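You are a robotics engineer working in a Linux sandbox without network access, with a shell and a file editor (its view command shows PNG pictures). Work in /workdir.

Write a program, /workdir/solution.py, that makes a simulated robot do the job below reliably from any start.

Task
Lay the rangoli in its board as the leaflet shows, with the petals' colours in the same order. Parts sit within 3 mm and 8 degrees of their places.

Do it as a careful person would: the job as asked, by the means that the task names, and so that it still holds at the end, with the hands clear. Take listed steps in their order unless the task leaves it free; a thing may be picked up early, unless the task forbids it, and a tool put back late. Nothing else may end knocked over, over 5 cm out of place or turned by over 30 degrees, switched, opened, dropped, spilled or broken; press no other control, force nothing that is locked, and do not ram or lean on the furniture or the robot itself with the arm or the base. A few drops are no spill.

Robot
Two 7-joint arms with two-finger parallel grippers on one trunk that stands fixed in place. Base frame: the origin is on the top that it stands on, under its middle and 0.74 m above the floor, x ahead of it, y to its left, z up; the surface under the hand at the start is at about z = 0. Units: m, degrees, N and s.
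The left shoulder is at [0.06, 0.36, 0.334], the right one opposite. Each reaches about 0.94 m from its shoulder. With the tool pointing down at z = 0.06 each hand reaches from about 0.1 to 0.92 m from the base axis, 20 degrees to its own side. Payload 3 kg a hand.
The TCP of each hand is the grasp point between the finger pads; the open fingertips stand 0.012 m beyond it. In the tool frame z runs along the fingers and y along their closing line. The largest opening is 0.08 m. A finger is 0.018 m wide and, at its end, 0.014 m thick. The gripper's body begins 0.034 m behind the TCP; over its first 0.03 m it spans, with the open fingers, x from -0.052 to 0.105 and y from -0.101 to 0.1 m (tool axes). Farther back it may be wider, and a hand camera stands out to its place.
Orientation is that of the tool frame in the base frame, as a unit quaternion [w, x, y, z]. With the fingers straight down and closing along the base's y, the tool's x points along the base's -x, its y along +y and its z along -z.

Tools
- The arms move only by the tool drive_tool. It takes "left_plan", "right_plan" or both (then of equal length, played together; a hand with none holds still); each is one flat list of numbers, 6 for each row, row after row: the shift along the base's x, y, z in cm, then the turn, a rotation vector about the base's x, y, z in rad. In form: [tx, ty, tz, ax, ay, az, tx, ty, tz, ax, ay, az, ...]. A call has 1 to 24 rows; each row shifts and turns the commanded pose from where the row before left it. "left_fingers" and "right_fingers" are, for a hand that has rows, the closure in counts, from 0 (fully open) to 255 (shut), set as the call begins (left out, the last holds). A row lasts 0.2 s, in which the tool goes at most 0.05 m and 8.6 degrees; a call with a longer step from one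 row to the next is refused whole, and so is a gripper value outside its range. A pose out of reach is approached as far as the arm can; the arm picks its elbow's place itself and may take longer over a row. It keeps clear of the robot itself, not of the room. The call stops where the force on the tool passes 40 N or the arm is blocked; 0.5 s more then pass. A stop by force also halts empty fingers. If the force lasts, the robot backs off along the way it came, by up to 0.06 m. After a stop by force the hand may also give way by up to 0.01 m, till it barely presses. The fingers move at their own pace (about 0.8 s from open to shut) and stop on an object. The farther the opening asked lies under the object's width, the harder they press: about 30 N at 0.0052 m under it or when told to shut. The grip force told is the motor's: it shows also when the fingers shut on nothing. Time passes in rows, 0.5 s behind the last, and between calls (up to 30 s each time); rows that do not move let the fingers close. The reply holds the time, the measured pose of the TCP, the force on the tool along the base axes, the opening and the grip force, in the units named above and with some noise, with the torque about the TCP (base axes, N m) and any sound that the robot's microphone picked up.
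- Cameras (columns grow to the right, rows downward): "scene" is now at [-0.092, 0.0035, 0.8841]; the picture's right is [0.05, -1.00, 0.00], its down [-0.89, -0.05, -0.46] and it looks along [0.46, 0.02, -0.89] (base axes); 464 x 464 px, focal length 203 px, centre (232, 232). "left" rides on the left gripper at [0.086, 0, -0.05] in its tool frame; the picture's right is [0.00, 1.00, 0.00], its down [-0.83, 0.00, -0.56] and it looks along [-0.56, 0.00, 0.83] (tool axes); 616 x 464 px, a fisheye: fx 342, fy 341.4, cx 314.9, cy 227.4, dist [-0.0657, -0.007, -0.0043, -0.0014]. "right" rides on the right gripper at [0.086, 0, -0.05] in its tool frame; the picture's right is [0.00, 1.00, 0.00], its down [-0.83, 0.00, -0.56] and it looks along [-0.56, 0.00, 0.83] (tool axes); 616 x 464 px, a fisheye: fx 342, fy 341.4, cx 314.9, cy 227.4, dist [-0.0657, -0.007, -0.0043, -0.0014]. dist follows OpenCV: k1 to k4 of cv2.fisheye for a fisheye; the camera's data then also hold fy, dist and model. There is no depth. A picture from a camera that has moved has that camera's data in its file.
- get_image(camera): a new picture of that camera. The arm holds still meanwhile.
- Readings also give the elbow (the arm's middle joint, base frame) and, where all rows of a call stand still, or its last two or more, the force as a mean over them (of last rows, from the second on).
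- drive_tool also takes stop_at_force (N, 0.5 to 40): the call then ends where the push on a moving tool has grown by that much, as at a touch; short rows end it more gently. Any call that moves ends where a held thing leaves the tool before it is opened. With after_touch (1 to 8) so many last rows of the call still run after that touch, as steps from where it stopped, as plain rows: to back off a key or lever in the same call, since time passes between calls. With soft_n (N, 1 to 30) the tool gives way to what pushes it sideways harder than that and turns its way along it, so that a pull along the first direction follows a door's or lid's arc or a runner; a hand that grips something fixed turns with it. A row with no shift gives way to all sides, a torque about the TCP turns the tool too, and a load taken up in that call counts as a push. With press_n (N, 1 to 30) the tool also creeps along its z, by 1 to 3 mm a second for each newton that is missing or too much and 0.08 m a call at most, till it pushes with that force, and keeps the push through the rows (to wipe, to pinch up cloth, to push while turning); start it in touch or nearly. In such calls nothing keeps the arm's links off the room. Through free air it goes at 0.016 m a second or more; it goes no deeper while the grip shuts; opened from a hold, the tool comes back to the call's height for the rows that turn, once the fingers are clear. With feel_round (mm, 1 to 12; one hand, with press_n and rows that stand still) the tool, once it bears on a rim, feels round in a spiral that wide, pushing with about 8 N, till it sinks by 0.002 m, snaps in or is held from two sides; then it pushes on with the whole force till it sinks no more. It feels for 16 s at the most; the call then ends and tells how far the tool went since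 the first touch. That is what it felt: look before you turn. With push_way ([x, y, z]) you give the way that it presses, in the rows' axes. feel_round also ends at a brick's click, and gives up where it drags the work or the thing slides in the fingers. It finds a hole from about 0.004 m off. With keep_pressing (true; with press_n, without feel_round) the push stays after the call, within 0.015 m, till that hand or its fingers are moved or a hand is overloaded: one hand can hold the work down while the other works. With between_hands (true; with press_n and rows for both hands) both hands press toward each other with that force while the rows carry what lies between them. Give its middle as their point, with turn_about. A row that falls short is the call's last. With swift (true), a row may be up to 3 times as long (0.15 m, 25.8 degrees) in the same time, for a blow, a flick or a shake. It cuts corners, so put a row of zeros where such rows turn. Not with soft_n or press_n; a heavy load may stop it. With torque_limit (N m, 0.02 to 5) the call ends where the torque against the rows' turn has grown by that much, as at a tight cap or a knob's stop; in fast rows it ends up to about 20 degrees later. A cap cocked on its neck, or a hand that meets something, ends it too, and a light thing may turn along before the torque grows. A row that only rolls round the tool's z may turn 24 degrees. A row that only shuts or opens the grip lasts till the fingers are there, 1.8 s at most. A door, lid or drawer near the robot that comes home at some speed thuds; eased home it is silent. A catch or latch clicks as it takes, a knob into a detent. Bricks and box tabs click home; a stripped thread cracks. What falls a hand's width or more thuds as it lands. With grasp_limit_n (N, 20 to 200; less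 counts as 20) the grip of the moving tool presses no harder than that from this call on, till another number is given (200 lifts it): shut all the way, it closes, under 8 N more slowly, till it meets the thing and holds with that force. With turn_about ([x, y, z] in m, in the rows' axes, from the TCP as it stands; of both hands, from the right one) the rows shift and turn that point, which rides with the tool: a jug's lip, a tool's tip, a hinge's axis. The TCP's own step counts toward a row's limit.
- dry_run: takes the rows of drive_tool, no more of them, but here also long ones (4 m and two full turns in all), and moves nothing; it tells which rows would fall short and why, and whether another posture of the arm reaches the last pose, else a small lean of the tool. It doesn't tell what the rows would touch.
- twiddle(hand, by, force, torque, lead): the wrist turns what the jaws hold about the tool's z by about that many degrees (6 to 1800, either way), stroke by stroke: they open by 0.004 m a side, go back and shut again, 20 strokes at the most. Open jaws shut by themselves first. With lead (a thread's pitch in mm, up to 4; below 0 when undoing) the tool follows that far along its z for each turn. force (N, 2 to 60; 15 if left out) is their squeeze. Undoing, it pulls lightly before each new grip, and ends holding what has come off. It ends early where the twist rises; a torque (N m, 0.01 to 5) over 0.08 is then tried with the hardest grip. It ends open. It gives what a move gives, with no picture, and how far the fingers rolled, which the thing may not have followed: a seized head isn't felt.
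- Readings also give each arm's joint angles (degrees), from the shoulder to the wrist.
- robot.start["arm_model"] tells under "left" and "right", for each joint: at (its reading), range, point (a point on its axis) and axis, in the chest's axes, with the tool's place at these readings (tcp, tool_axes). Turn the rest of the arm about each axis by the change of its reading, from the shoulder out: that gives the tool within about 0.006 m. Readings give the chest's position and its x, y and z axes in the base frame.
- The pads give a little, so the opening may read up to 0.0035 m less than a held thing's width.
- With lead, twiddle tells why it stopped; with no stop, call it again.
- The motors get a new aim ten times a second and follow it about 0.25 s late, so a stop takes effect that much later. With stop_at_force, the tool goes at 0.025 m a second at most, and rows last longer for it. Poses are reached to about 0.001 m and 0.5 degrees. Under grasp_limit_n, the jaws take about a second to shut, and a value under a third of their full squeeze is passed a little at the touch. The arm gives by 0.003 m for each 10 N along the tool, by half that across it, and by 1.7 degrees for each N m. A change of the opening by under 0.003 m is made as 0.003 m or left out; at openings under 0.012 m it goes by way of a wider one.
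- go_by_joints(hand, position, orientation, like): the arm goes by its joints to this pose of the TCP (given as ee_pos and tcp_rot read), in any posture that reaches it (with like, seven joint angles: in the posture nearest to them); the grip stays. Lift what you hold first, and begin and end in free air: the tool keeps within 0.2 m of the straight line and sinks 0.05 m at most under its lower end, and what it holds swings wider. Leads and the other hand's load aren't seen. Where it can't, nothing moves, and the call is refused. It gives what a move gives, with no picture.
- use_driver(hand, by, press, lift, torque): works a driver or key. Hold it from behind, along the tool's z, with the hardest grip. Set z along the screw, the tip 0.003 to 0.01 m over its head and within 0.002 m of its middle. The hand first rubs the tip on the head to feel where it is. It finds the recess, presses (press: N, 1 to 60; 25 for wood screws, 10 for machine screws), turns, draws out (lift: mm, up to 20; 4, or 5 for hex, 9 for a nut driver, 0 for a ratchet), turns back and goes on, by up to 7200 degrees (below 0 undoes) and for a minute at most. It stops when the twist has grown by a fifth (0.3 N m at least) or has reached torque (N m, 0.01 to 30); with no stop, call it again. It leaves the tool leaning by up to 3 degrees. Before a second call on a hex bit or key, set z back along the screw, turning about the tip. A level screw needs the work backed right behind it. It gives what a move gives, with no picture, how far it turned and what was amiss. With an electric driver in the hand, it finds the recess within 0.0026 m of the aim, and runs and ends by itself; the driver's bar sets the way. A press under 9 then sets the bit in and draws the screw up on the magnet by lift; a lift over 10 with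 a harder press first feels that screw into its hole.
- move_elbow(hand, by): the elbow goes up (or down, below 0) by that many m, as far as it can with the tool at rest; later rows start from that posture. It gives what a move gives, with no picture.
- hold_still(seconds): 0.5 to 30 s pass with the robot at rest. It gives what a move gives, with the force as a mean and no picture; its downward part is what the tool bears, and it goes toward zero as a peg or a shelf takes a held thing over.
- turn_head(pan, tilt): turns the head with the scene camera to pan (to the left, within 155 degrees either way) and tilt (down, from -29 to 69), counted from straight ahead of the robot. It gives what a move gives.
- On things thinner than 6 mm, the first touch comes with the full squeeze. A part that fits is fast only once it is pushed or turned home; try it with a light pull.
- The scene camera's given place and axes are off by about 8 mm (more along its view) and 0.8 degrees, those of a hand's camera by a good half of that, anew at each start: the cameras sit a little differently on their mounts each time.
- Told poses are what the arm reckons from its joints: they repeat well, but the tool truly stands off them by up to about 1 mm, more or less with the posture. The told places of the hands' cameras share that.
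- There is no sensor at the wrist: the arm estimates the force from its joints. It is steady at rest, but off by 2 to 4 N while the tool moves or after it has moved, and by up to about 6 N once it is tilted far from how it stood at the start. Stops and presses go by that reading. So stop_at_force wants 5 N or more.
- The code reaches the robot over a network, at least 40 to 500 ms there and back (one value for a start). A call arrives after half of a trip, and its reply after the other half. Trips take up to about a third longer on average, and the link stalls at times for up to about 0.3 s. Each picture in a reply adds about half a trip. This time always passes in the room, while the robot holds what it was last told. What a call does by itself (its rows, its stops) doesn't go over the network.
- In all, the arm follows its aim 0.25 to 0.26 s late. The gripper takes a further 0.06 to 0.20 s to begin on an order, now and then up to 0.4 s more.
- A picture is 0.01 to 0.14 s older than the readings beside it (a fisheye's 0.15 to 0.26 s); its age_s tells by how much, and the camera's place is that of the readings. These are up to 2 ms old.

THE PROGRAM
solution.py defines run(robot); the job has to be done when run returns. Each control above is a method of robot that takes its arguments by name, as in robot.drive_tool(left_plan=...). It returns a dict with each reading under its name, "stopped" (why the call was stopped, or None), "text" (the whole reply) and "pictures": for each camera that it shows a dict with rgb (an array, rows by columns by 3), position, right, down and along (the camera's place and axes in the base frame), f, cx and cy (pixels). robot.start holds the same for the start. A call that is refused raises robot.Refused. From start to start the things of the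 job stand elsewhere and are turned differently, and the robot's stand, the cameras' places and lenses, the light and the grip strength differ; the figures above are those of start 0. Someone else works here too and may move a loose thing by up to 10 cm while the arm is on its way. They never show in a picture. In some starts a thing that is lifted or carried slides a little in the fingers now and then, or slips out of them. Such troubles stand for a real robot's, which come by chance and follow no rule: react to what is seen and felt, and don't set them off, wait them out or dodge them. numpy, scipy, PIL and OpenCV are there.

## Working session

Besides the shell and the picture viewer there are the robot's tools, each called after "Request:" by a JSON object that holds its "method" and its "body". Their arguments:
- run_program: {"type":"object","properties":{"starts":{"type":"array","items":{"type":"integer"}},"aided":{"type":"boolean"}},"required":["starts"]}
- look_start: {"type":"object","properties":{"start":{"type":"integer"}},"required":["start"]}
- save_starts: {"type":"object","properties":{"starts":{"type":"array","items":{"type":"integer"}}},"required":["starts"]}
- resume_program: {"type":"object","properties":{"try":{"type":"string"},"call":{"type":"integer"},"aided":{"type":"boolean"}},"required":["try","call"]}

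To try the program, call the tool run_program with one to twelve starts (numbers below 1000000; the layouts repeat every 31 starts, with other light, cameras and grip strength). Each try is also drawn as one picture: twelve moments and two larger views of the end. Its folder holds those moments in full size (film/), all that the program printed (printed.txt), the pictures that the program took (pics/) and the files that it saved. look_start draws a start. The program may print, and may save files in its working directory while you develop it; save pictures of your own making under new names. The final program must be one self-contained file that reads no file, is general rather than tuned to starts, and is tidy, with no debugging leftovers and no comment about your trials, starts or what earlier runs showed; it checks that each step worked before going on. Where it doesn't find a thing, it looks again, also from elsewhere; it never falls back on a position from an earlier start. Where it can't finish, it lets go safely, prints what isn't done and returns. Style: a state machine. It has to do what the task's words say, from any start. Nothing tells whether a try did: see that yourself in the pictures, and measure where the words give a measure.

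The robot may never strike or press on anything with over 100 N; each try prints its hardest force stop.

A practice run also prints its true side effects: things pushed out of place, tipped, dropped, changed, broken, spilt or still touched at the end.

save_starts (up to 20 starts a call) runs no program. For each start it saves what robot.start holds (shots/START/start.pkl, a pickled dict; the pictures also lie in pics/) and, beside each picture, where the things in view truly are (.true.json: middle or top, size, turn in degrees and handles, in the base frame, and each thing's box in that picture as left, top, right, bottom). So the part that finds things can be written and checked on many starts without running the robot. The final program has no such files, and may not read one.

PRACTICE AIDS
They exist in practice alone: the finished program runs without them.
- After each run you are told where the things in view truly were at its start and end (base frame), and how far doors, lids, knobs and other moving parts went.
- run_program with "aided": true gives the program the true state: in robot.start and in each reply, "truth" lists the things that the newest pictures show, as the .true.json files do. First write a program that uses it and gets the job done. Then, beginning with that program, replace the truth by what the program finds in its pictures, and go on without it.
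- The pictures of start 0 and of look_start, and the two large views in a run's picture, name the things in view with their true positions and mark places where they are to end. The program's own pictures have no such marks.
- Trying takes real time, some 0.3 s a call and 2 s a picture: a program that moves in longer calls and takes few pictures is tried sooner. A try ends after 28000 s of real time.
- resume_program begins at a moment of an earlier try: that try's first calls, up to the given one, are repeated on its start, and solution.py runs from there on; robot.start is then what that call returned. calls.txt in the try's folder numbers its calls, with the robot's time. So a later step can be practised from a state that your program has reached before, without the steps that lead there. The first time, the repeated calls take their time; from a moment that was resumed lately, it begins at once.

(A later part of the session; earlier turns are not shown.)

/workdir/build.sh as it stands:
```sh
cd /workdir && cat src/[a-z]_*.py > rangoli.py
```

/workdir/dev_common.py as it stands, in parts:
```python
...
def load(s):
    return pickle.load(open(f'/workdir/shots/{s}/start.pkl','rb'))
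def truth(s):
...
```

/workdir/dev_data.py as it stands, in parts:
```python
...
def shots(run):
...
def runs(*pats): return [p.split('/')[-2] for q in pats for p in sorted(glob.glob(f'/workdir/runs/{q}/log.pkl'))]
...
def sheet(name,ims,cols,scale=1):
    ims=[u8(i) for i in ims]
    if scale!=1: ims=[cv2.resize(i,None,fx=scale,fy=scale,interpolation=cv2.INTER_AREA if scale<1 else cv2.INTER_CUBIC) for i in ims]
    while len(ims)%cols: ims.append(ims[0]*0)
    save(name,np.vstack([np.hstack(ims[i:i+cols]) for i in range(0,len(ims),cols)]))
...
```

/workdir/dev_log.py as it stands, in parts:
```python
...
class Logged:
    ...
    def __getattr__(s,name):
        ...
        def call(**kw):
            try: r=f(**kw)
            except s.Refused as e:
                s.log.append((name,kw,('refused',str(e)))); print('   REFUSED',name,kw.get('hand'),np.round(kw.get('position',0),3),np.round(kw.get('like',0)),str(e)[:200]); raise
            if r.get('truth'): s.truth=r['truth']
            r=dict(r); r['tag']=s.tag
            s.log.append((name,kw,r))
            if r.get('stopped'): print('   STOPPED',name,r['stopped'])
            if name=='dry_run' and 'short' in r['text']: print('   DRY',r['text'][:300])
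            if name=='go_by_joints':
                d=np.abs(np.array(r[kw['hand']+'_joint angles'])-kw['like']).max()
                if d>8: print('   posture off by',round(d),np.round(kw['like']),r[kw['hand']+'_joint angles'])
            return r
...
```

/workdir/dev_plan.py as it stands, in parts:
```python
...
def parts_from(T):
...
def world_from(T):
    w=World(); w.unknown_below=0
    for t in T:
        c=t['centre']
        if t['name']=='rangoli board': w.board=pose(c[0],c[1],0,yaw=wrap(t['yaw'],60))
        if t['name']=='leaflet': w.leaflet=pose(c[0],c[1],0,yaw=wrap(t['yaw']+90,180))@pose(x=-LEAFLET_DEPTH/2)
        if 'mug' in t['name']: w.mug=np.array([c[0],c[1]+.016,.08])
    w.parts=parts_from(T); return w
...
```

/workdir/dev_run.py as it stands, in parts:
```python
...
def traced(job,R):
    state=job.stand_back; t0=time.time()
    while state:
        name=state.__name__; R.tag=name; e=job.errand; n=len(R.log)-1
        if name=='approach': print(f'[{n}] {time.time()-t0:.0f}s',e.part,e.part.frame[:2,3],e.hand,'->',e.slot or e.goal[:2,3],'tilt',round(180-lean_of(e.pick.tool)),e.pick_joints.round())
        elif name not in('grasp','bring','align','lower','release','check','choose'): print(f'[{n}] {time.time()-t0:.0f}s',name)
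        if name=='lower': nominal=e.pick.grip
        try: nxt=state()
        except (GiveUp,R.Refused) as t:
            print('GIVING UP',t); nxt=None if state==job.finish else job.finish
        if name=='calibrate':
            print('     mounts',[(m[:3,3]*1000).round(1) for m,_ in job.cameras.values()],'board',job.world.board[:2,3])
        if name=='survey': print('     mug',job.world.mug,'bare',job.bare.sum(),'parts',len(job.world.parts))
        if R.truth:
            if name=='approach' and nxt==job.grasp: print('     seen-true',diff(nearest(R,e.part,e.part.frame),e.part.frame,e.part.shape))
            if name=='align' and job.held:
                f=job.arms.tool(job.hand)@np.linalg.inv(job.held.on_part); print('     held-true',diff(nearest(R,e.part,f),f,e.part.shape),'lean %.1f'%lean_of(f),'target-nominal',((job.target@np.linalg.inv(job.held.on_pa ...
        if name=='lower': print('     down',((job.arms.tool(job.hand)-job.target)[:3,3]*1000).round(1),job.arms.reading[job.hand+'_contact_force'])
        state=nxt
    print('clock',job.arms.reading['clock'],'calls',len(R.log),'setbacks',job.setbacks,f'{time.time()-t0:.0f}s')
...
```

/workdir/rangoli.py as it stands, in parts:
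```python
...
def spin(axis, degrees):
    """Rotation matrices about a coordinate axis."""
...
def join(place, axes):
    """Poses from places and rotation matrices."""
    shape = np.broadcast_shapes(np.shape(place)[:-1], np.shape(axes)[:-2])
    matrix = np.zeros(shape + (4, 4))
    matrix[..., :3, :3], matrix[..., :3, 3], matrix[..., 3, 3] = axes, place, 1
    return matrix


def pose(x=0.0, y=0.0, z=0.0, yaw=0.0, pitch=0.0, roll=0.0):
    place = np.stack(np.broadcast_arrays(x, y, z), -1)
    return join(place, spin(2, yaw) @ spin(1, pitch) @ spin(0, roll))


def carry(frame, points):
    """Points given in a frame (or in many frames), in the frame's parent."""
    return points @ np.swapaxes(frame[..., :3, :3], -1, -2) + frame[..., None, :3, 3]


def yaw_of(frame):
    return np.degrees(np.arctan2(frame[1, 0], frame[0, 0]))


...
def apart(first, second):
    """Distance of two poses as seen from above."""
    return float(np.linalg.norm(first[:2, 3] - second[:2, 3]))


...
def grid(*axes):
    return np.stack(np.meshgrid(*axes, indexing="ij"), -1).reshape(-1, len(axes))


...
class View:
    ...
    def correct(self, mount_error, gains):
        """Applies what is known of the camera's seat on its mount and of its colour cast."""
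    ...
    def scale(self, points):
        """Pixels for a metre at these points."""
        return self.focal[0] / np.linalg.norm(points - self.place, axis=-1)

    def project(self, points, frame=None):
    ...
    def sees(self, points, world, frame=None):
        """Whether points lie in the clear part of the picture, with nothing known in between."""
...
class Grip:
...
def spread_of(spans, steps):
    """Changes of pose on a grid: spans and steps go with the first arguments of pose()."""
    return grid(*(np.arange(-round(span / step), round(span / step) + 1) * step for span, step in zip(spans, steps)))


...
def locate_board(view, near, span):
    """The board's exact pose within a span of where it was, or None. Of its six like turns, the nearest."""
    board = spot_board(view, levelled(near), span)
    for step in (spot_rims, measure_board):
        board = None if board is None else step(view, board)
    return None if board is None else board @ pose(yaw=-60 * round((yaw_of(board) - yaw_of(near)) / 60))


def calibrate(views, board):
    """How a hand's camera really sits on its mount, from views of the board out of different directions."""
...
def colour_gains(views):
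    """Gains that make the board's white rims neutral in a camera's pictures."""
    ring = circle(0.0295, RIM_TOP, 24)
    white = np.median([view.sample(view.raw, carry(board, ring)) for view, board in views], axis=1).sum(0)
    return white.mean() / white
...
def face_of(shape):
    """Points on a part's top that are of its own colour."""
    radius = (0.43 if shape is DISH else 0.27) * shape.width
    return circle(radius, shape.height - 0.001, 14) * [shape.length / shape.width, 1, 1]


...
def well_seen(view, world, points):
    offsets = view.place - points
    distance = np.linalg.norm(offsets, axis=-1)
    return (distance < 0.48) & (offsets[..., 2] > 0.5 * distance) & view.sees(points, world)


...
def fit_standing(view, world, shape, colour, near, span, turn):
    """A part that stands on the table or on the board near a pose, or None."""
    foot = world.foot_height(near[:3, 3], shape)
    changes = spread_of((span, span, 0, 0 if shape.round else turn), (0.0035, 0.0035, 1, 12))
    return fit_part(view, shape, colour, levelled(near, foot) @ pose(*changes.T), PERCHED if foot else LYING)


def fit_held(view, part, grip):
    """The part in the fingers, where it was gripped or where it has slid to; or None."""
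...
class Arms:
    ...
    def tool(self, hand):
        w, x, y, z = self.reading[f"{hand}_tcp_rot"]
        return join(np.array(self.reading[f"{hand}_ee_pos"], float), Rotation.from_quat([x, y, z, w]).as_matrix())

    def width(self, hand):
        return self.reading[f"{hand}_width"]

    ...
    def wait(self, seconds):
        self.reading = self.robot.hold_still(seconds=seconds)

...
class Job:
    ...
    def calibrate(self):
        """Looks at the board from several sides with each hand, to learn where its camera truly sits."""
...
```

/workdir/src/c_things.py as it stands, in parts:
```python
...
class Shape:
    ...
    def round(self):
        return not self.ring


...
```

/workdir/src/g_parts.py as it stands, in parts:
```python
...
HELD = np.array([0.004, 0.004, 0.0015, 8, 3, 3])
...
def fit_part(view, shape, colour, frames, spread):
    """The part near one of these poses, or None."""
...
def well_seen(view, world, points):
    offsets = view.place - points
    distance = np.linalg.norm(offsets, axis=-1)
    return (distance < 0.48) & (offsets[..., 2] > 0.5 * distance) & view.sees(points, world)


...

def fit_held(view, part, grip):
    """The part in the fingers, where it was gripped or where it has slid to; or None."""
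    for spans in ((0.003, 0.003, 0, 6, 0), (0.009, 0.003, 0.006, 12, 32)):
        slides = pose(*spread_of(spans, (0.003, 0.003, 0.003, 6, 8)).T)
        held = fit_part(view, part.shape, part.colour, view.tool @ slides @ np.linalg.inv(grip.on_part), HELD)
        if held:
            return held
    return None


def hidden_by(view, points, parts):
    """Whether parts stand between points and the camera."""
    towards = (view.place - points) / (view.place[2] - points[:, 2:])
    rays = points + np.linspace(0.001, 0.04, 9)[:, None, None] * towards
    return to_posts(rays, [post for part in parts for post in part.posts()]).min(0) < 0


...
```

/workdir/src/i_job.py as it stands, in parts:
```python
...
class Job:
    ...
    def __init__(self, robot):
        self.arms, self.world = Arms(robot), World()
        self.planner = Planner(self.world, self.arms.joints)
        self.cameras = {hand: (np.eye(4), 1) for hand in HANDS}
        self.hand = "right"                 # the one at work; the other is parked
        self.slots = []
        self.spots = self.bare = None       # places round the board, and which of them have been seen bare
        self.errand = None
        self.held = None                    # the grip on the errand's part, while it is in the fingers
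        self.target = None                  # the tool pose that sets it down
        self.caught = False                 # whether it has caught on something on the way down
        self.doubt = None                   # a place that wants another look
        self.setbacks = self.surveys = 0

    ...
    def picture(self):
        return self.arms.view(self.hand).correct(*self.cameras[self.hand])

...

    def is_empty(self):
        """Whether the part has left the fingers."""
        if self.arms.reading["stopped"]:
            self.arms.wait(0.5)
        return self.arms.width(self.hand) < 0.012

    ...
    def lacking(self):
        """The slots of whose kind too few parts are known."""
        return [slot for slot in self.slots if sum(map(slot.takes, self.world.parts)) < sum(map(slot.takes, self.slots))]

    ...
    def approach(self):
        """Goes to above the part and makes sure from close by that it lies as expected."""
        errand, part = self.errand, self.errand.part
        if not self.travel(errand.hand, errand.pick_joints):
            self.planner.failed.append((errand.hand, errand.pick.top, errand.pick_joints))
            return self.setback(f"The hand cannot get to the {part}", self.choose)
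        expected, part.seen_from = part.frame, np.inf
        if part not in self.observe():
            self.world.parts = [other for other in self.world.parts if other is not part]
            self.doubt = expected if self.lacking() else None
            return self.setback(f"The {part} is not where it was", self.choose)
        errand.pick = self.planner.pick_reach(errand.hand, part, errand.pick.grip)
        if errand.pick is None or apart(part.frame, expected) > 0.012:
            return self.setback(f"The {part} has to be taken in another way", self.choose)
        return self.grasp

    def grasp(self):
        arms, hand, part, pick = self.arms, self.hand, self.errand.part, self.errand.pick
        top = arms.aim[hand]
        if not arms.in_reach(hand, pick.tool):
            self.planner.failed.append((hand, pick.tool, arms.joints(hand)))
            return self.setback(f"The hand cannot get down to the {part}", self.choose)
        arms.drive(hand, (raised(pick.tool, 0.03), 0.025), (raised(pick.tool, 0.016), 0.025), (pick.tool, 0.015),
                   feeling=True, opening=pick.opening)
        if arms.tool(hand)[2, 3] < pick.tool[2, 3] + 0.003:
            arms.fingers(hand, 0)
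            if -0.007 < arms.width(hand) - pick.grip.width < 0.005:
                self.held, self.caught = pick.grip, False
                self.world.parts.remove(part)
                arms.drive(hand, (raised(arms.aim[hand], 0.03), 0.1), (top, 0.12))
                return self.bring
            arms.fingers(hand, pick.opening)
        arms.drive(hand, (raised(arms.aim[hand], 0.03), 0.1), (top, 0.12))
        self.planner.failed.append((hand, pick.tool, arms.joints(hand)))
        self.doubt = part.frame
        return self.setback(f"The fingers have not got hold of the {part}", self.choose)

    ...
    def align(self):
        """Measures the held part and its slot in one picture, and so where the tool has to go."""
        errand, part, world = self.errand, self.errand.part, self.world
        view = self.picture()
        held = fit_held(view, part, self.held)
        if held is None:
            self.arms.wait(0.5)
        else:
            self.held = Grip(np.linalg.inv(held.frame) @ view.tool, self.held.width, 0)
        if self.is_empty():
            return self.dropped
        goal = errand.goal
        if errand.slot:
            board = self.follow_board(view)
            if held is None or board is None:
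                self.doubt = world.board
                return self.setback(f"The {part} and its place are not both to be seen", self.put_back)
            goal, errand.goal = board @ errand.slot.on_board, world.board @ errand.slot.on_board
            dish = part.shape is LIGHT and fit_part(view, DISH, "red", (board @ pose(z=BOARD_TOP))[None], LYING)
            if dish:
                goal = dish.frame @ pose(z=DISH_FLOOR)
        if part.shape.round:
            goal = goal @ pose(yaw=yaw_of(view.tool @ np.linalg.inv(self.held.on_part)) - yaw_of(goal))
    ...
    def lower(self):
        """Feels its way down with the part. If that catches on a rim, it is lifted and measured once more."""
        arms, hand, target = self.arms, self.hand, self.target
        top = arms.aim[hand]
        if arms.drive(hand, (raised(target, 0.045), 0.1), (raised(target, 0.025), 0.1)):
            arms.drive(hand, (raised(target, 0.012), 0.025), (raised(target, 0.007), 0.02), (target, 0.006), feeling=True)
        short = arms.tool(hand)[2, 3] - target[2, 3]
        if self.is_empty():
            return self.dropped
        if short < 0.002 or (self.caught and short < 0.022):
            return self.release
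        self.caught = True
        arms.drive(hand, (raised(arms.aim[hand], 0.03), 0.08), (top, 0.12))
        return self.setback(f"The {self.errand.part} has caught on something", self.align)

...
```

```bash
cd /workdir && cat > dev_held.py <<'E'
from dev_data import *
import os
def tool_of(r,c):
    w,x,y,z=r[c+'_tcp_rot']; return join(np.array(r[c+'_ee_pos']),Rotation.from_quat([x,y,z,w]).as_matrix())
def mounted(run):
    V=shots(run); s=int(run.split('start')[1]); w=world_from(truth(s%31 if not os.path.exists(f'shots/{s}') else s)); f=f'runs/{run}/mount3.pkl'
    if not os.path.exists(f):
        M={}
        for h in HANDS:
            seen=[(v,b) for v in V if v.hand==h and v.tag in('calibrate','board') and (b:=locate_board(v,w.board,.05)) is not None]
            M[h]=calibrate(seen,w.board)[0],colour_gains(seen)
        pickle.dump(M,open(f,'wb'))
    M=pickle.load(open(f,'rb'))
    for v in V:
        if v.hand: v.correct(*M[v.hand])
    return w,V
def records(run):
    """(approach view, grasp tool, held view, part seen at the approach, true held part)"""
    w,V=mounted(run); L=pickle.load(open(f'runs/{run}/log.pkl','rb')); out=[]
    for k,v in enumerate(V):
        if v.tag in('align','hover') and V[k-1].tag in('approach','pick'):
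            a=V[k-1]; h=v.hand
            g=[r for n,kw,r in L[a.i:v.i] if n=='drive_tool' and kw.get(h+'_fingers')==255][0]; G=tool_of(g,h)
            p=min(parts_from(a.truth),key=lambda p:apart(p.frame,G))
            if p.frame[2,3]>.005: continue
            fit=fit_standing(a,w,p.shape,p.colour,p.frame,.004,12)
            t=min(parts_from(v.truth),key=lambda q:np.linalg.norm((q.frame-v.tool)[:3,3]))
            if fit: out.append((a,G,v,fit,t))
    return w,out
def six(T):
    return np.r_[T[:3,3]*1000,Rotation.from_matrix(T[:3,:3]).as_euler('ZYX',degrees=True)]
if __name__=='__main__':
  np.set_printoptions(precision=1,suppress=True,linewidth=200,sign=' ',floatmode='fixed')
  for run in runs(*sys.argv[1:]):
    w,R=records(run); print(run)
    for a,G,v,p,t in sorted(R,key=lambda r:r[3].shape.name):
        blind=np.linalg.inv(G)@p.frame
        held=fit_held(v,p,Grip(np.linalg.inv(blind),0,0))
        if not held: print('  none',p); continue
        inhand=np.linalg.inv(v.tool)@held.frame
        true=(np.linalg.inv(v.tool)@t.frame)[:3,3]*1000
        print('  %-5s %-20s %s'%(v.hand,p,'tip-to-cam' if blind[0,0]>0 else 'tip-away  '),'blind',blind[:3,3]*1000,'true-blind',true-blind[:3,3]*1000,'fit-blind',(inhand-blind)[:3,3]*1000,six(inhand@np.linalg.inv(blind))[3:])
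E
OMP_NUM_THREADS=1 python dev_held.py '012*' '011_start1' '011_start25'
```

```text
012_start0
  left  red lamp dish        tip-away   blind [-5.1 -0.4 20.5] true-blind [ 0.6  0.3  0.1] fit-blind [-0.0  0.6 -0.7] [ 0.2 -0.3 -0.3]
  left  blue large petal     tip-away   blind [-9.1  0.1 19.9] true-blind [-0.1 -0.4  0.3] fit-blind [ 0.5  0.1 -0.9] [-1.0  0.1  0.4]
  left  orange large petal   tip-to-cam blind [ 8.8 -0.5 19.5] true-blind [-1.2  0.6  0.1] fit-blind [-0.2  0.9 -1.1] [-0.8 -0.3 -0.5]
  left  orange large petal   tip-away   blind [-8.6 -0.3 19.7] true-blind [ 0.3  0.6 -0.2] fit-blind [ 1.5  0.5 -1.1] [ 0.6  0.2 -0.3]
  right blue large petal     tip-to-cam blind [ 8.8 -0.4 19.5] true-blind [ 0.9  1.1 -0.6] fit-blind [ 0.1  0.9 -1.3] [-1.8 -0.4  0.4]
  right pink large petal     tip-to-cam blind [ 8.7 -0.5 19.8] true-blind [ 0.3 -0.1 -0.4] fit-blind [ 0.6  0.7 -0.3] [-1.3 -0.4  0.0]
  right pink large petal     tip-away   blind [-9.0 -0.3 20.1] true-blind [-0.5 -0.0 -0.3] fit-blind [ 0.7  0.7 -0.8] [ 0.0  0.1 -0.2]
  right yellow small petal   tip-away   blind [-5.1 -0.1 19.8] true-blind [-1.1 -1.1 -0.1] fit-blind [ 1.4 -0.9 -1.4] [ 0.5  0.0 -0.1]
  right yellow small petal   tip-to-cam blind [ 5.4 -0.3 20.1] true-blind [ 0.4  0.8 -1.1] fit-blind [ 1.9  0.3 -2.8] [ 0.1 -0.1  0.1]
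  right yellow small petal   tip-to-cam blind [  4.5   0.1  19.7] true-blind [-0.3 -0.9 -0.7] fit-blind [ 1.1 -0.0 -1.0] [ 0.9 -0.3 -0.2]
  left  green small petal    tip-away   blind [-5.3  0.0 19.5] true-blind [ 0.2  0.0  0.3] fit-blind [ 0.9 -0.4 -1.1] [-0.3  0.3  0.1]
  left  green small petal    tip-to-cam blind [  4.9   0.2  19.6] true-blind [-0.1 -0.4  0.2] fit-blind [ 1.0 -0.1 -0.9] [ 0.7 -0.3 -0.1]
  left  green small petal    tip-to-cam blind [ 5.1 -0.2 19.8] true-blind [-0.8 -0.2  0.6] fit-blind [-0.4  0.3 -0.8] [ 0.0 -0.8  0.0]
  right white tea light      tip-to-cam blind [-0.0  0.1 21.5] true-blind [-0.1 -0.6  0.1] fit-blind [-0.6 -0.1  0.3] [-6.0 -2.0  0.8]
012_start18
  right red lamp dish        tip-to-cam blind [-5.2 -0.3 20.0] true-blind [-2.1 -0.2  3.5] fit-blind [-0.3 -0.0  2.2] [14.7  0.4 -3.8]
  left  blue large petal     tip-to-cam blind [ 9.0 -0.3 19.9] true-blind [ 0.7 -0.6  3.2] fit-blind [ 0.3 -0.3 -0.1] [-0.9 -4.1  0.8]
  left  pink large petal     tip-to-cam blind [ 9.3 -0.2 20.0] true-blind [-0.4 -0.2  0.1] fit-blind [ 0.1  0.3 -0.2] [ 0.1 -0.5 -0.1]
  left  orange large petal   tip-to-cam blind [  8.6   0.1  19.9] true-blind [ 0.0  0.5  0.5] fit-blind [-0.3 -0.1 -0.8] [ 0.3 -0.2  1.1]
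  left  pink large petal     tip-away   blind [-9.0  0.4 19.5] true-blind [-0.7 -0.1 -1.0] fit-blind [ 0.9 -0.2 -1.9] [-0.5  0.0  0.2]
  right blue large petal     tip-away   blind [-10.9  -0.3  17.6] true-blind [ 0.2 -0.1 -0.3] fit-blind [ 0.6  1.0 -0.5] [-0.3 -0.0 -0.1]
  left  blue large petal     tip-away   blind [-9.0 -0.0 19.8] true-blind [-0.0 -0.3  0.6] fit-blind [ 0.8 -0.8 -0.8] [ 0.1  0.1  0.4]
  right orange large petal   tip-to-cam blind [-0.2  0.6 17.2] true-blind [ 0.0 -0.6  0.1] fit-blind [ 0.5  0.0 -1.0] [ 1.5 -0.5  0.5]
  left  orange large petal   tip-to-cam blind [ 8.7 -0.6 19.4] true-blind [ 1.3  0.9 -0.9] fit-blind [ 1.5  1.1 -1.5] [ 0.4 -0.2 -0.9]
  right yellow small petal   tip-to-cam blind [  5.0   0.5  19.6] true-blind [ 0.6 -0.2  0.2] fit-blind [ 0.9 -0.0 -1.2] [-0.6 -0.0  0.5]
  right green small petal    tip-to-cam blind [  9.9   0.2  18.3] true-blind [ 0.9  0.4  0.4] fit-blind [ 1.0  0.7 -0.6] [-0.6 -0.4  0.1]
  right green small petal    tip-away   blind [-10.2  -0.2  18.4] true-blind [ 0.2  0.4 -0.0] fit-blind [ 0.7  1.1  0.7] [-0.8  0.5  0.0]
  right yellow small petal   tip-to-cam blind [ 4.7 -0.1 20.1] true-blind [-0.6  0.1  0.3] fit-blind [ 1.8  0.3 -1.6] [-0.3 -0.3 -0.3]
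  right green small petal    tip-to-cam blind [10.0 -0.3 19.1] true-blind [-0.3 -0.7  0.2] fit-blind [ 0.8 -1.0 -1.1] [-4.2 -1.1 -0.3]
  right yellow small petal   tip-to-cam blind [-3.2  0.4 19.4] true-blind [ 0.8 -1.2  0.3] fit-blind [ 2.2 -1.2 -0.2] [ 0.7  0.7 -0.6]
  right yellow small petal   tip-away   blind [-5.2  0.4 19.6] true-blind [-0.3 -0.3  0.1] fit-blind [ 1.4 -0.4 -1.2] [-1.1  0.3  0.6]
  right white tea light      tip-away   blind [-0.1  0.4 17.2] true-blind [-0.8  0.0  0.1] fit-blind [-0.8  0.2 -0.0] [-6.0 -1.9 -0.0]
  left  white tea light      tip-to-cam blind [-0.6 -0.6 21.9] true-blind [ 0.6  0.8  0.2] fit-blind [-0.2  0.6 -1.1] [-5.8  0.1  2.1]
012_start4
  left  red lamp dish        tip-away   blind [ 5.3 -0.3 19.8] true-blind [ 0.3  0.2  0.7] fit-blind [-0.2  0.3 -0.6] [-0.2 -0.2 -0.3]
011_start1
  right red lamp dish        tip-to-cam blind [ 4.3 -2.4 19.4] true-blind [-4.1  2.4  0.5] fit-blind [-0.6  0.6  0.9] [ 4.6 -0.4 -0.1]
  right white tea light      tip-away   blind [15.5 -2.2 13.6] true-blind [-6.9  2.1  3.8] fit-blind [-0.7 -0.6  2.9] [-4.8  0.3 -2.2]
011_start25
  right red lamp dish        tip-away   blind [-1.1 -0.1 19.4] true-blind [ 0.6  0.5  0.2] fit-blind [ 0.2  1.2 -0.8] [ 3.0 -0.1 -0.6]
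  right green small petal    tip-away   blind [-5.4  1.1 19.4] true-blind [ 0.3 -2.1  0.6] fit-blind [ 1.2 -0.8 -0.9] [-0.4  0.3  0.2]
  right green small petal    tip-to-cam blind [  4.6   0.8  19.6] true-blind [ 0.7 -0.0  0.1] fit-blind [ 0.5  0.4 -1.1] [-0.7  0.1  0.3]
  right yellow small petal   tip-to-cam blind [ 5.4 -0.7 19.8] true-blind [ 0.9  0.8  0.2] fit-blind [ 1.1  1.1 -0.8] [-0.9  0.1 -0.4]
  right green small petal    tip-away   blind [-5.7  1.1 19.7] true-blind [-0.1 -0.3  0.1] fit-blind [-0.4 -0.9 -0.4] [-1.5  0.1  0.3]
  right yellow small petal   tip-to-cam blind [ 5.0 -0.4 19.6] true-blind [-0.7  0.1  0.7] fit-blind [ 0.6 -0.0 -0.4] [-0.3 -0.5  0.1]
  right white tea light      tip-away   blind [-1.1  1.6 21.4] true-blind [ 1.0 -1.7 -0.0] fit-blind [ 1.8 -1.1 -1.4] [10.8  2.0 -0.2]
```

```bash
cd /workdir && cat > dev_t.py <<'E'
from dev_held import *
w,V=mounted('012_start4')
A=[v for v in V if v.tag=='approach']; v=A[1]
p=[p for p in parts_from(v.truth) if p.shape is LIGHT][0]
face=carry(p.frame,face_of(LIGHT))+[0,0,.003]
print(v.place,p.frame[:3,3],well_seen(v,w,face).mean(),v.sees(face,w).mean())
f=fit_standing(v,w,LIGHT,'white',p.frame,.007,24); print(f and f.frame[:3,3])
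w2,V2=mounted('012_start18'); B=[v for v in V2 if v.tag=='align']
sheet('a.png',[v.rgb,B[7].rgb,B[8].rgb,B[9].rgb],2)
E
python dev_t.py
```

```text
[ 0.15  -0.137  0.077] [ 0.123 -0.25   0.   ] 0.0 1.0
[ 0.123 -0.25   0.   ]
```

View /workdir/pics/a.png

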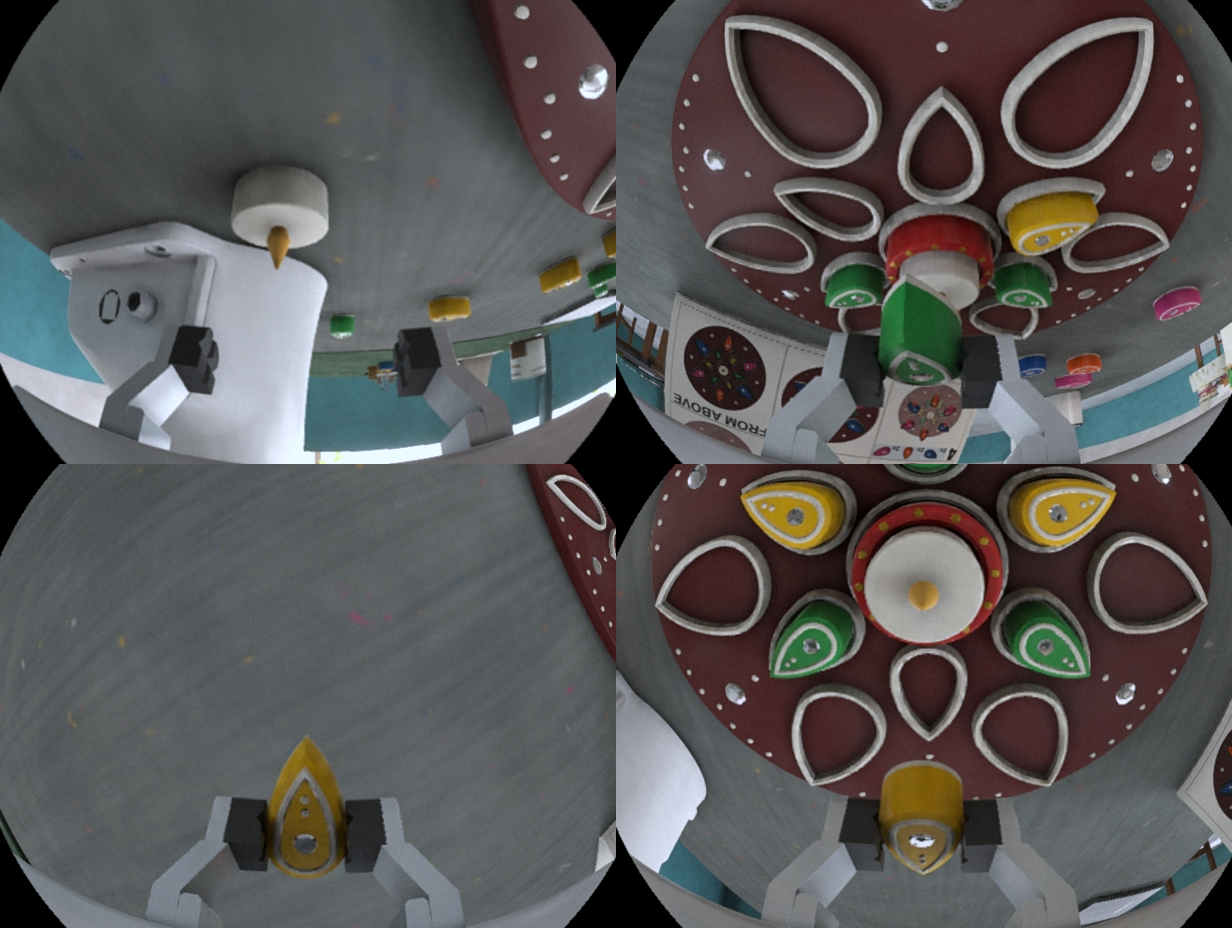

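```bash
cd /workdir && cat > dev_sub.py <<'E'
def sub(f,a,b):
    f='/workdir/src/'+f if not f.startswith('dev') else '/workdir/'+f
    s=open(f).read(); assert s.count(a)==1,(f,s.count(a),a); open(f,'w').write(s.replace(a,b))
def between(f,a,b,new):
    f='/workdir/src/'+f if not f.startswith('dev') else '/workdir/'+f
    s=open(f).read(); i=s.index(a); j=s.index(b,i); open(f,'w').write(s[:i]+new+s[j:])
E
python - <<'E'
from dev_sub import *
sub('g_parts.py',"(offsets[..., 2] > 0.5 * distance) & view.sees(points, world)","(offsets[..., 2] > np.minimum(0.5, 2.2 * distance) * distance) & view.sees(points, world)")
between('g_parts.py','def fit_held(','def hidden_by(','''def fit_held(view, part, in_hand):
    """The pose in the tool frame at which a held part shows, near a given one or farther off; or None."""
    for spans in ((0, 0, 0, 0, 0), (0.009, 0.003, 0.006, 12, 32)):
        slides = pose(*spread_of(spans, (0.003, 0.003, 0.003, 6, 8)).T)
        held = fit_part(view, part.shape, part.colour, view.tool @ slides @ in_hand, HELD)
        if held:
            return np.linalg.inv(view.tool) @ held.frame
    return None


def slide_of(view, shape, first, second):
    """How far apart two poses of a held part show in the picture."""
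    spine = grid(np.array([-0.5, 0.5]) * (shape.length - shape.width), [0], [0, shape.height])
    before, after = (view.project(carry(view.tool @ in_hand, spine)) for in_hand in (first, second))
    return np.linalg.norm(after - before, axis=1).max() / view.scale(view.tool[:3, 3])


''')
sub('i_job.py','''        self.target = None                  # the tool pose that sets it down
''','''        self.looks = None                   # its pose in the tool frame, as it showed when that grip was known
        self.target = None                  # the tool pose that sets it down
''')
sub('i_job.py','''            self.doubt = expected if self.lacking() else None
''','''            self.planner.failed.append((errand.hand, errand.pick.top, errand.pick_joints))
            self.doubt = expected if self.lacking() else None
''')
sub('i_job.py','''            if -0.007 < arms.width(hand) - pick.grip.width < 0.005:
                self.held, self.caught = pick.grip, False
''','''            if -0.007 < arms.width(hand) - pick.grip.width < 0.005 and self.measure_grip():
                self.caught = False
''')
sub('i_job.py','''    def is_empty(self):''','''    def measure_grip(self):
        """Notes how the part that the fingers have just closed on sits in them. Returns whether it shows there.

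        The jaws centre it and turn it a little, which the picture tells. Its depth in the picture is
        less sure than where it was seen to stand.
        """
        view, part = self.picture(), self.errand.part
        self.looks = fit_held(view, part, np.linalg.inv(view.tool) @ part.frame)
        if self.looks is not None:
            frame, across = view.tool @ self.looks, view.tool[:3, 1]
            if apart(frame, part.frame) < 0.0035:
                place = part.frame[:3, 3] + across * (across @ (frame - part.frame)[:3, 3])
                frame = join(place, spin(2, yaw_of(frame) - yaw_of(part.frame)) @ part.frame[:3, :3])
            self.held = Grip(np.linalg.inv(frame) @ view.tool, self.errand.pick.grip.width, 0)
        return self.looks is not None

    def is_empty(self):''')
sub('i_job.py','''        held = fit_held(view, part, self.held)
        if held is None:
            self.arms.wait(0.5)
        else:
            self.held = Grip(np.linalg.inv(held.frame) @ view.tool, self.held.width, 0)
''','''        looks = fit_held(view, part, self.looks)
        if looks is None:
            self.arms.wait(0.5)
        elif slide_of(view, part.shape, self.looks, looks) > 0.0006:
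            self.held, self.looks = Grip(self.held.on_part @ self.looks @ np.linalg.inv(looks), self.held.width, 0), looks
''')
sub('i_job.py',"if held is None or board is None:","if looks is None or board is None:")
sub('i_job.py',"if short < 0.002 or","if short < 0.0018 or")
sub('dev_run.py',"        if name=='lower': nominal=e.pick.grip\n","        looks=job.looks\n")
sub('dev_run.py',"        if name=='lower': print(","        if name=='align' and job.looks is not looks: print('     SLID',((job.looks-looks)[:3,3]*1000).round(1),Rotation.from_matrix((job.looks@np.linalg.inv(looks))[:3,:3]).as_euler('ZYX',degrees=True).round(1))\n        if name=='lower': print(")
sub('dev_log.py',"print('   STOPPED',name,r['stopped'])","print('   STOPPED',name,r['stopped'][:75])")
E
sh build.sh; python -c "import rangoli"
```

```text
(no output)
```

Request:
{"method": "run_program", "body": {"starts": [4,18,1,25,11,28], "aided": true}}

```text
start 4: the program ran to its end; ended at 441 s after 213 calls; force stops 0; side effects: none; picture: runs/013_start4/film.png
truly, at the start (base frame, m): rangoli board middle [0.324, -0.114, 0.012], turned -89.0 degrees; small yellow petal middle [0.327, -0.374, 0.01], turned -133.0 degrees; small green petal middle [0.473, -0.467, 0.01], turned 128.0 degrees; small yellow petal middle [0.237, -0.435, 0.01], turned -9.0 degrees; small green petal middle [0.135, -0.484, 0.01], turned -97.0 degrees; small yellow petal middle [0.363, -0.313, 0.01], turned -160.0 degrees; small green petal middle [0.417, -0.403, 0.01], turned 32.0 degrees; large pink petal middle [0.356, 0.105, 0.01], turned -40.0 degrees; large orange petal middle [0.269, 0.169, 0.01], turned 121.0 degrees; large blue petal middle [0.161, 0.148, 0.01], turned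 50.0 degrees; large pink petal middle [0.464, 0.319, 0.01], turned 161.0 degrees; large orange petal middle [0.244, 0.281, 0.01], turned -149.0 degrees; large blue petal middle [0.545, 0.2, 0.01], turned -34.0 degrees; lamp dish middle [0.46, -0.334, 0.01], turned -99.0 degrees; tea light middle [0.123, -0.25, 0.017], turned -113.0 degrees; leaflet middle [0.626, -0.137, 0.133], turned -90.0 degrees
truly, at the end (base frame, m): rangoli board middle [0.324, -0.114, 0.012], turned -89.0 degrees; small yellow petal middle [0.327, -0.374, 0.01], turned -133.0 degrees; small green petal middle [0.473, -0.467, 0.01], turned 128.0 degrees; small yellow petal middle [0.237, -0.435, 0.01], turned -9.0 degrees; small green petal middle [0.135, -0.484, 0.01], turned -97.0 degrees; small yellow petal middle [0.363, -0.313, 0.01], turned -160.0 degrees; small green petal middle [0.417, -0.403, 0.01], turned 32.0 degrees; large pink petal middle [0.356, 0.105, 0.01], turned -40.0 degrees; large orange petal middle [0.269, 0.169, 0.01], turned 121.0 degrees; large blue petal middle [0.161, 0.148, 0.01], turned 50.0 degrees; large pink petal middle [0.464, 0.319, 0.01], turned 161.0 degrees; large orange petal middle [0.244, 0.281, 0.01], turned -149.0 degrees; large blue petal middle [0.545, 0.2, 0.01], turned -34.0 degrees; lamp dish middle [0.325, -0.114, 0.027], turned -87.0 degrees; tea light middle [0.123, -0.25, 0.017], turned -113.0 degrees
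Not laid: white tea light in the middle, green small petal at 0 degrees, yellow small petal at 60 degrees, green small petal at 120 degrees, yellow small petal at 180 degrees, green small petal at -120 degrees, yellow small petal at -60 degrees, orange large petal at 30 degrees, blue large petal at 90 degrees, pink large petal at 150 degrees, orange large petal at -150 degrees, blue large petal at -90 degrees, pink large petal at -30 degrees
clock 440.5 calls 214 setbacks 2 440s

start 18: the program ran to its end; ended at 478 s after 294 calls; force stops 0; side effects: none; picture: runs/013_start18/film.png
truly, at the start (base frame, m): rangoli board middle [0.326, -0.22, 0.012], turned 90.0 degrees; small yellow petal middle [0.104, -0.569, 0.01], turned 105.0 degrees; small green petal middle [0.336, -0.524, 0.01], turned -126.0 degrees; small yellow petal middle [0.282, -0.516, 0.01], turned 94.0 degrees; small green petal middle [0.227, -0.566, 0.01], turned -128.0 degrees; small yellow petal middle [0.435, -0.534, 0.01], turned -86.0 degrees; small green petal middle [0.404, -0.415, 0.01], turned -35.0 degrees; large pink petal middle [0.542, 0.155, 0.01], turned -65.0 degrees; large orange petal middle [0.14, 0.008, 0.01], turned 66.0 degrees; large blue petal middle [0.123, 0.166, 0.01], turned 135.0 degrees; large pink petal middle [0.302, 0.057, 0.01], turned 129.0 degrees; large orange petal middle [0.47, 0.097, 0.01], turned 92.0 degrees; large blue petal middle [0.504, 0.0, 0.01], turned -18.0 degrees; lamp dish middle [0.567, -0.571, 0.01], turned 144.0 degrees; tea light middle [0.529, -0.648, 0.017], turned 3.0 degrees; leaflet middle [0.67, -0.205, 0.133], turned -94.0 degrees
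truly, at the end (base frame, m): rangoli board middle [0.326, -0.22, 0.012], turned 90.0 degrees; small yellow petal middle [0.325, -0.279, 0.027], turned -88.0 degrees; small green petal middle [0.326, -0.161, 0.027], turned 90.0 degrees; small yellow petal middle [0.274, -0.19, 0.027], turned 150.0 degrees; small green petal middle [0.275, -0.25, 0.027], turned -148.0 degrees; small yellow petal middle [0.377, -0.191, 0.027], turned 28.0 degrees; small green petal middle [0.378, -0.251, 0.027], turned -30.0 degrees; large pink petal middle [0.542, 0.155, 0.01], turned -65.0 degrees; large orange petal middle [0.14, 0.008, 0.01], turned 66.0 degrees; large blue petal middle [0.123, 0.166, 0.01], turned 135.0 degrees; large pink petal middle [0.302, 0.057, 0.01], turned 129.0 degrees; large orange petal middle [0.47, 0.097, 0.01], turned 92.0 degrees; large blue petal middle [0.504, 0.0, 0.01], turned -18.0 degrees; lamp dish middle [0.326, -0.22, 0.027], turned -158.0 degrees; tea light middle [0.326, -0.22, 0.048], turned 61.0 degrees
Not laid: yellow small petal at -60 degrees, orange large petal at 30 degrees, blue large petal at 90 degrees, pink large petal at 150 degrees, orange large petal at -150 degrees, blue large petal at -90 degrees, pink large petal at -30 degrees
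clock 477.6 calls 295 setbacks 11 502s

start 1: the program ran to its end; ended at 347 s after 221 calls; force stops 0; side effects: none; picture: runs/013_start1/film.png
truly, at the start (base frame, m): rangoli board middle [0.313, 0.28, 0.012], turned -174.0 degrees; small yellow petal middle [0.513, 0.235, 0.01], turned -111.0 degrees; small green petal middle [0.286, 0.081, 0.01], turned -173.0 degrees; small yellow petal middle [0.316, -0.01, 0.01], turned 130.0 degrees; small green petal middle [0.086, 0.176, 0.01], turned -81.0 degrees; small yellow petal middle [0.601, -0.047, 0.01], turned 153.0 degrees; small green petal middle [0.245, -0.188, 0.01], turned 26.0 degrees; large pink petal middle [0.481, 0.605, 0.01], turned -169.0 degrees; large orange petal middle [0.269, 0.753, 0.01], turned 150.0 degrees; large blue petal middle [0.405, 0.728, 0.01], turned 38.0 degrees; large pink petal middle [0.371, 0.582, 0.01], turned -123.0 degrees; large blue petal middle [0.285, 0.576, 0.01], turned -78.0 degrees; lamp dish middle [0.387, -0.06, 0.01], turned -96.0 degrees; tea light middle [0.093, 0.037, 0.017], turned -80.0 degrees; leaflet middle [0.669, 0.25, 0.133], turned -90.0 degrees
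truly, at the end (base frame, m): rangoli board middle [0.313, 0.28, 0.012], turned -174.0 degrees; small yellow petal middle [0.513, 0.235, 0.01], turned -111.0 degrees; small green petal middle [0.254, 0.273, 0.027], turned -174.0 degrees; small yellow petal middle [0.288, 0.225, 0.027], turned -114.0 degrees; small green petal middle [0.348, 0.23, 0.027], turned -53.0 degrees; small yellow petal middle [0.601, -0.047, 0.01], turned 153.0 degrees; small green petal middle [0.249, -0.185, 0.01], turned 26.0 degrees; large pink petal middle [0.481, 0.605, 0.01], turned -169.0 degrees; large blue petal middle [0.405, 0.728, 0.01], turned 38.0 degrees; large pink petal middle [0.371, 0.582, 0.01], turned -123.0 degrees; large orange petal middle [0.084, 0.475, 0.01], turned -155.0 degrees; large blue petal middle [0.285, 0.576, 0.01], turned -78.0 degrees; lamp dish middle [0.313, 0.279, 0.027], turned -86.0 degrees; tea light middle [0.313, 0.279, 0.048], turned -52.0 degrees; yellow mould block middle [0.285, -0.855, 0.015], turned -90.0 degrees; pink mould block middle [0.37, -0.855, 0.015], turned -90.0 degrees
Not laid: yellow small petal at 60 degrees, green small petal at 120 degrees, yellow small petal at 180 degrees, orange large petal at 30 degrees, blue large petal at 90 degrees, pink large petal at 150 degrees, orange large petal at -150 degrees, blue large petal at -90 degrees, pink large petal at -30 degrees
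clock 347.4 calls 222 setbacks 12 374s

start 25: the program ran to its end; ended at 489 s after 283 calls; force stops 0; side effects: none; picture: runs/013_start25/film.png
truly, at the start (base frame, m): rangoli board middle [0.329, 0.249, 0.012], turned 88.0 degrees; small yellow petal middle [0.27, -0.083, 0.01], turned 112.0 degrees; small green petal middle [0.561, -0.043, 0.01], turned 112.0 degrees; small yellow petal middle [0.197, 0.048, 0.01], turned -21.0 degrees; small green petal middle [0.462, 0.018, 0.01], turned -30.0 degrees; small yellow petal middle [0.429, -0.195, 0.01], turned -62.0 degrees; small green petal middle [0.488, -0.159, 0.01], turned -41.0 degrees; large pink petal middle [0.408, 0.482, 0.01], turned 167.0 degrees; large orange petal middle [0.289, 0.506, 0.01], turned 80.0 degrees; large blue petal middle [0.153, 0.74, 0.01], turned 93.0 degrees; large pink petal middle [0.483, 0.637, 0.01], turned 161.0 degrees; large orange petal middle [0.22, 0.487, 0.01], turned -96.0 degrees; large blue petal middle [0.264, 0.659, 0.01], turned -111.0 degrees; lamp dish middle [0.369, -0.098, 0.01], turned 37.0 degrees; tea light middle [0.177, -0.017, 0.017], turned -21.0 degrees; leaflet middle [0.633, 0.332, 0.133], turned -88.0 degrees
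truly, at the end (base frame, m): rangoli board middle [0.329, 0.249, 0.012], turned 88.0 degrees; small yellow petal middle [0.279, 0.28, 0.027], turned 148.0 degrees; small green petal middle [0.276, 0.221, 0.027], turned -152.0 degrees; small yellow petal middle [0.326, 0.191, 0.027], turned -93.0 degrees; small green petal middle [0.379, 0.217, 0.027], turned -32.0 degrees; small yellow petal middle [0.381, 0.277, 0.027], turned 27.0 degrees; small green petal middle [0.331, 0.308, 0.027], turned 86.0 degrees; large pink petal middle [0.424, 0.395, 0.01], turned 144.0 degrees; large orange petal middle [0.435, 0.244, 0.027], turned -2.0 degrees; large blue petal middle [0.385, 0.337, 0.027], turned 58.0 degrees; large pink petal middle [0.378, 0.154, 0.027], turned -62.0 degrees; large orange petal middle [0.22, 0.487, 0.01], turned -96.0 degrees; large blue petal middle [0.273, 0.16, 0.027], turned -122.0 degrees; lamp dish middle [0.329, 0.249, 0.027], turned 68.0 degrees; tea light middle [0.329, 0.249, 0.048], turned -31.0 degrees; yellow mould block middle [0.285, -0.855, 0.015], turned -90.0 degrees
Not laid: pink large petal at 150 degrees, orange large petal at -150 degrees
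clock 488.8 calls 284 setbacks 2 483s

start 11: the program ran to its end; ended at 708 s after 343 calls; force stops 0; side effects: none; picture: runs/013_start11/film.png
truly, at the start (base frame, m): rangoli board middle [0.385, -0.065, 0.012], turned -88.0 degrees; small yellow petal middle [0.098, -0.243, 0.01], turned -162.0 degrees; small green petal middle [0.265, -0.37, 0.01], turned 21.0 degrees; small yellow petal middle [0.62, -0.325, 0.01], turned -106.0 degrees; small green petal middle [0.431, -0.434, 0.01], turned -61.0 degrees; small yellow petal middle [0.344, -0.31, 0.01], turned -119.0 degrees; small green petal middle [0.267, -0.273, 0.01], turned 138.0 degrees; large pink petal middle [0.515, 0.2, 0.01], turned -46.0 degrees; large orange petal middle [0.288, 0.354, 0.01], turned -76.0 degrees; large blue petal middle [0.289, 0.235, 0.01], turned 64.0 degrees; large pink petal middle [0.206, 0.304, 0.01], turned -133.0 degrees; large orange petal middle [0.192, 0.163, 0.01], turned -177.0 degrees; large blue petal middle [0.117, 0.006, 0.01], turned 85.0 degrees; lamp dish middle [0.459, -0.304, 0.01], turned 99.0 degrees; tea light middle [0.436, -0.506, 0.017], turned 39.0 degrees; leaflet middle [0.674, -0.046, 0.133], turned -88.0 degrees
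truly, at the end (base frame, m): rangoli board middle [0.385, -0.065, 0.012], turned -88.0 degrees; small yellow petal middle [0.098, -0.243, 0.01], turned -162.0 degrees; small green petal middle [0.383, -0.006, 0.027], turned 91.0 degrees; small yellow petal middle [0.388, -0.124, 0.027], turned -88.0 degrees; small green petal middle [0.439, -0.093, 0.027], turned -28.0 degrees; small yellow petal middle [0.436, -0.033, 0.027], turned 33.0 degrees; small green petal middle [0.335, -0.097, 0.027], turned -148.0 degrees; large pink petal middle [0.515, 0.2, 0.01], turned -46.0 degrees; large orange petal middle [0.288, 0.354, 0.01], turned -76.0 degrees; large blue petal middle [0.289, 0.235, 0.01], turned 64.0 degrees; large pink petal middle [0.206, 0.304, 0.01], turned -133.0 degrees; large orange petal middle [0.192, 0.163, 0.01], turned -177.0 degrees; large blue petal middle [0.117, 0.006, 0.01], turned 85.0 degrees; lamp dish middle [0.385, -0.064, 0.027], turned 111.0 degrees; tea light middle [0.385, -0.065, 0.048], turned 132.0 degrees; blue mould cover middle [0.285, -1.07, 0.011], turned -90.0 degrees
Not laid: yellow small petal at 180 degrees, orange large petal at 30 degrees, blue large petal at 90 degrees, pink large petal at 150 degrees, orange large petal at -150 degrees, blue large petal at -90 degrees, pink large petal at -30 degrees
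clock 707.5 calls 344 setbacks 4 644s

start 28: the program ran to its end; ended at 139 s after 67 calls; force stops 0; side effects: none; picture: runs/013_start28/film.png
truly, at the start (base frame, m): rangoli board middle [0.345, -0.088, 0.012], turned -102.0 degrees; small yellow petal middle [0.29, -0.457, 0.01], turned -80.0 degrees; small green petal middle [0.094, -0.214, 0.01], turned 110.0 degrees; small yellow petal middle [0.407, -0.451, 0.01], turned 132.0 degrees; small green petal middle [0.363, -0.324, 0.01], turned -117.0 degrees; small yellow petal middle [0.218, -0.313, 0.01], turned 145.0 degrees; small green petal middle [0.414, -0.345, 0.01], turned 84.0 degrees; large pink petal middle [0.603, 0.208, 0.01], turned -5.0 degrees; large orange petal middle [0.307, 0.248, 0.01], turned 29.0 degrees; large blue petal middle [0.459, 0.15, 0.01], turned 171.0 degrees; large pink petal middle [0.437, 0.381, 0.01], turned -35.0 degrees; large orange petal middle [0.347, 0.459, 0.01], turned 166.0 degrees; large blue petal middle [0.077, 0.117, 0.01], turned 5.0 degrees; lamp dish middle [0.186, -0.469, 0.01], turned 115.0 degrees; tea light middle [0.485, -0.413, 0.017], turned -158.0 degrees; leaflet middle [0.653, -0.051, 0.133], turned -94.0 degrees
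truly, at the end (base frame, m): rangoli board middle [0.345, -0.088, 0.012], turned -102.0 degrees; small yellow petal middle [0.29, -0.457, 0.01], turned -80.0 degrees; small green petal middle [0.094, -0.214, 0.01], turned 110.0 degrees; small yellow petal middle [0.407, -0.451, 0.01], turned 132.0 degrees; small green petal middle [0.363, -0.324, 0.01], turned -117.0 degrees; small yellow petal middle [0.218, -0.313, 0.01], turned 145.0 degrees; small green petal middle [0.414, -0.345, 0.01], turned 84.0 degrees; large pink petal middle [0.603, 0.208, 0.01], turned -5.0 degrees; large orange petal middle [0.307, 0.248, 0.01], turned 29.0 degrees; large blue petal middle [0.459, 0.15, 0.01], turned 171.0 degrees; large pink petal middle [0.437, 0.381, 0.01], turned -35.0 degrees; large orange petal middle [0.347, 0.459, 0.01], turned 166.0 degrees; large blue petal middle [0.077, 0.117, 0.01], turned 5.0 degrees; lamp dish middle [0.186, -0.471, 0.01], turned 111.0 degrees; tea light middle [0.485, -0.413, 0.017], turned -158.0 degrees; blue mould cover middle [0.285, -1.07, 0.011], turned -90.0 degrees
Not laid: red lamp dish in the middle, white tea light in the middle, green small petal at 0 degrees, yellow small petal at 60 degrees, green small petal at 120 degrees, yellow small petal at 180 degrees, green small petal at -120 degrees, yellow small petal at -60 degrees, orange large petal at 30 degrees, blue large petal at 90 degrees, pink large petal at 150 degrees, orange large petal at -150 degrees, blue large petal at -90 degrees, pink large petal at -30 degrees
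clock 138.7 calls 68 setbacks 2 125s
```

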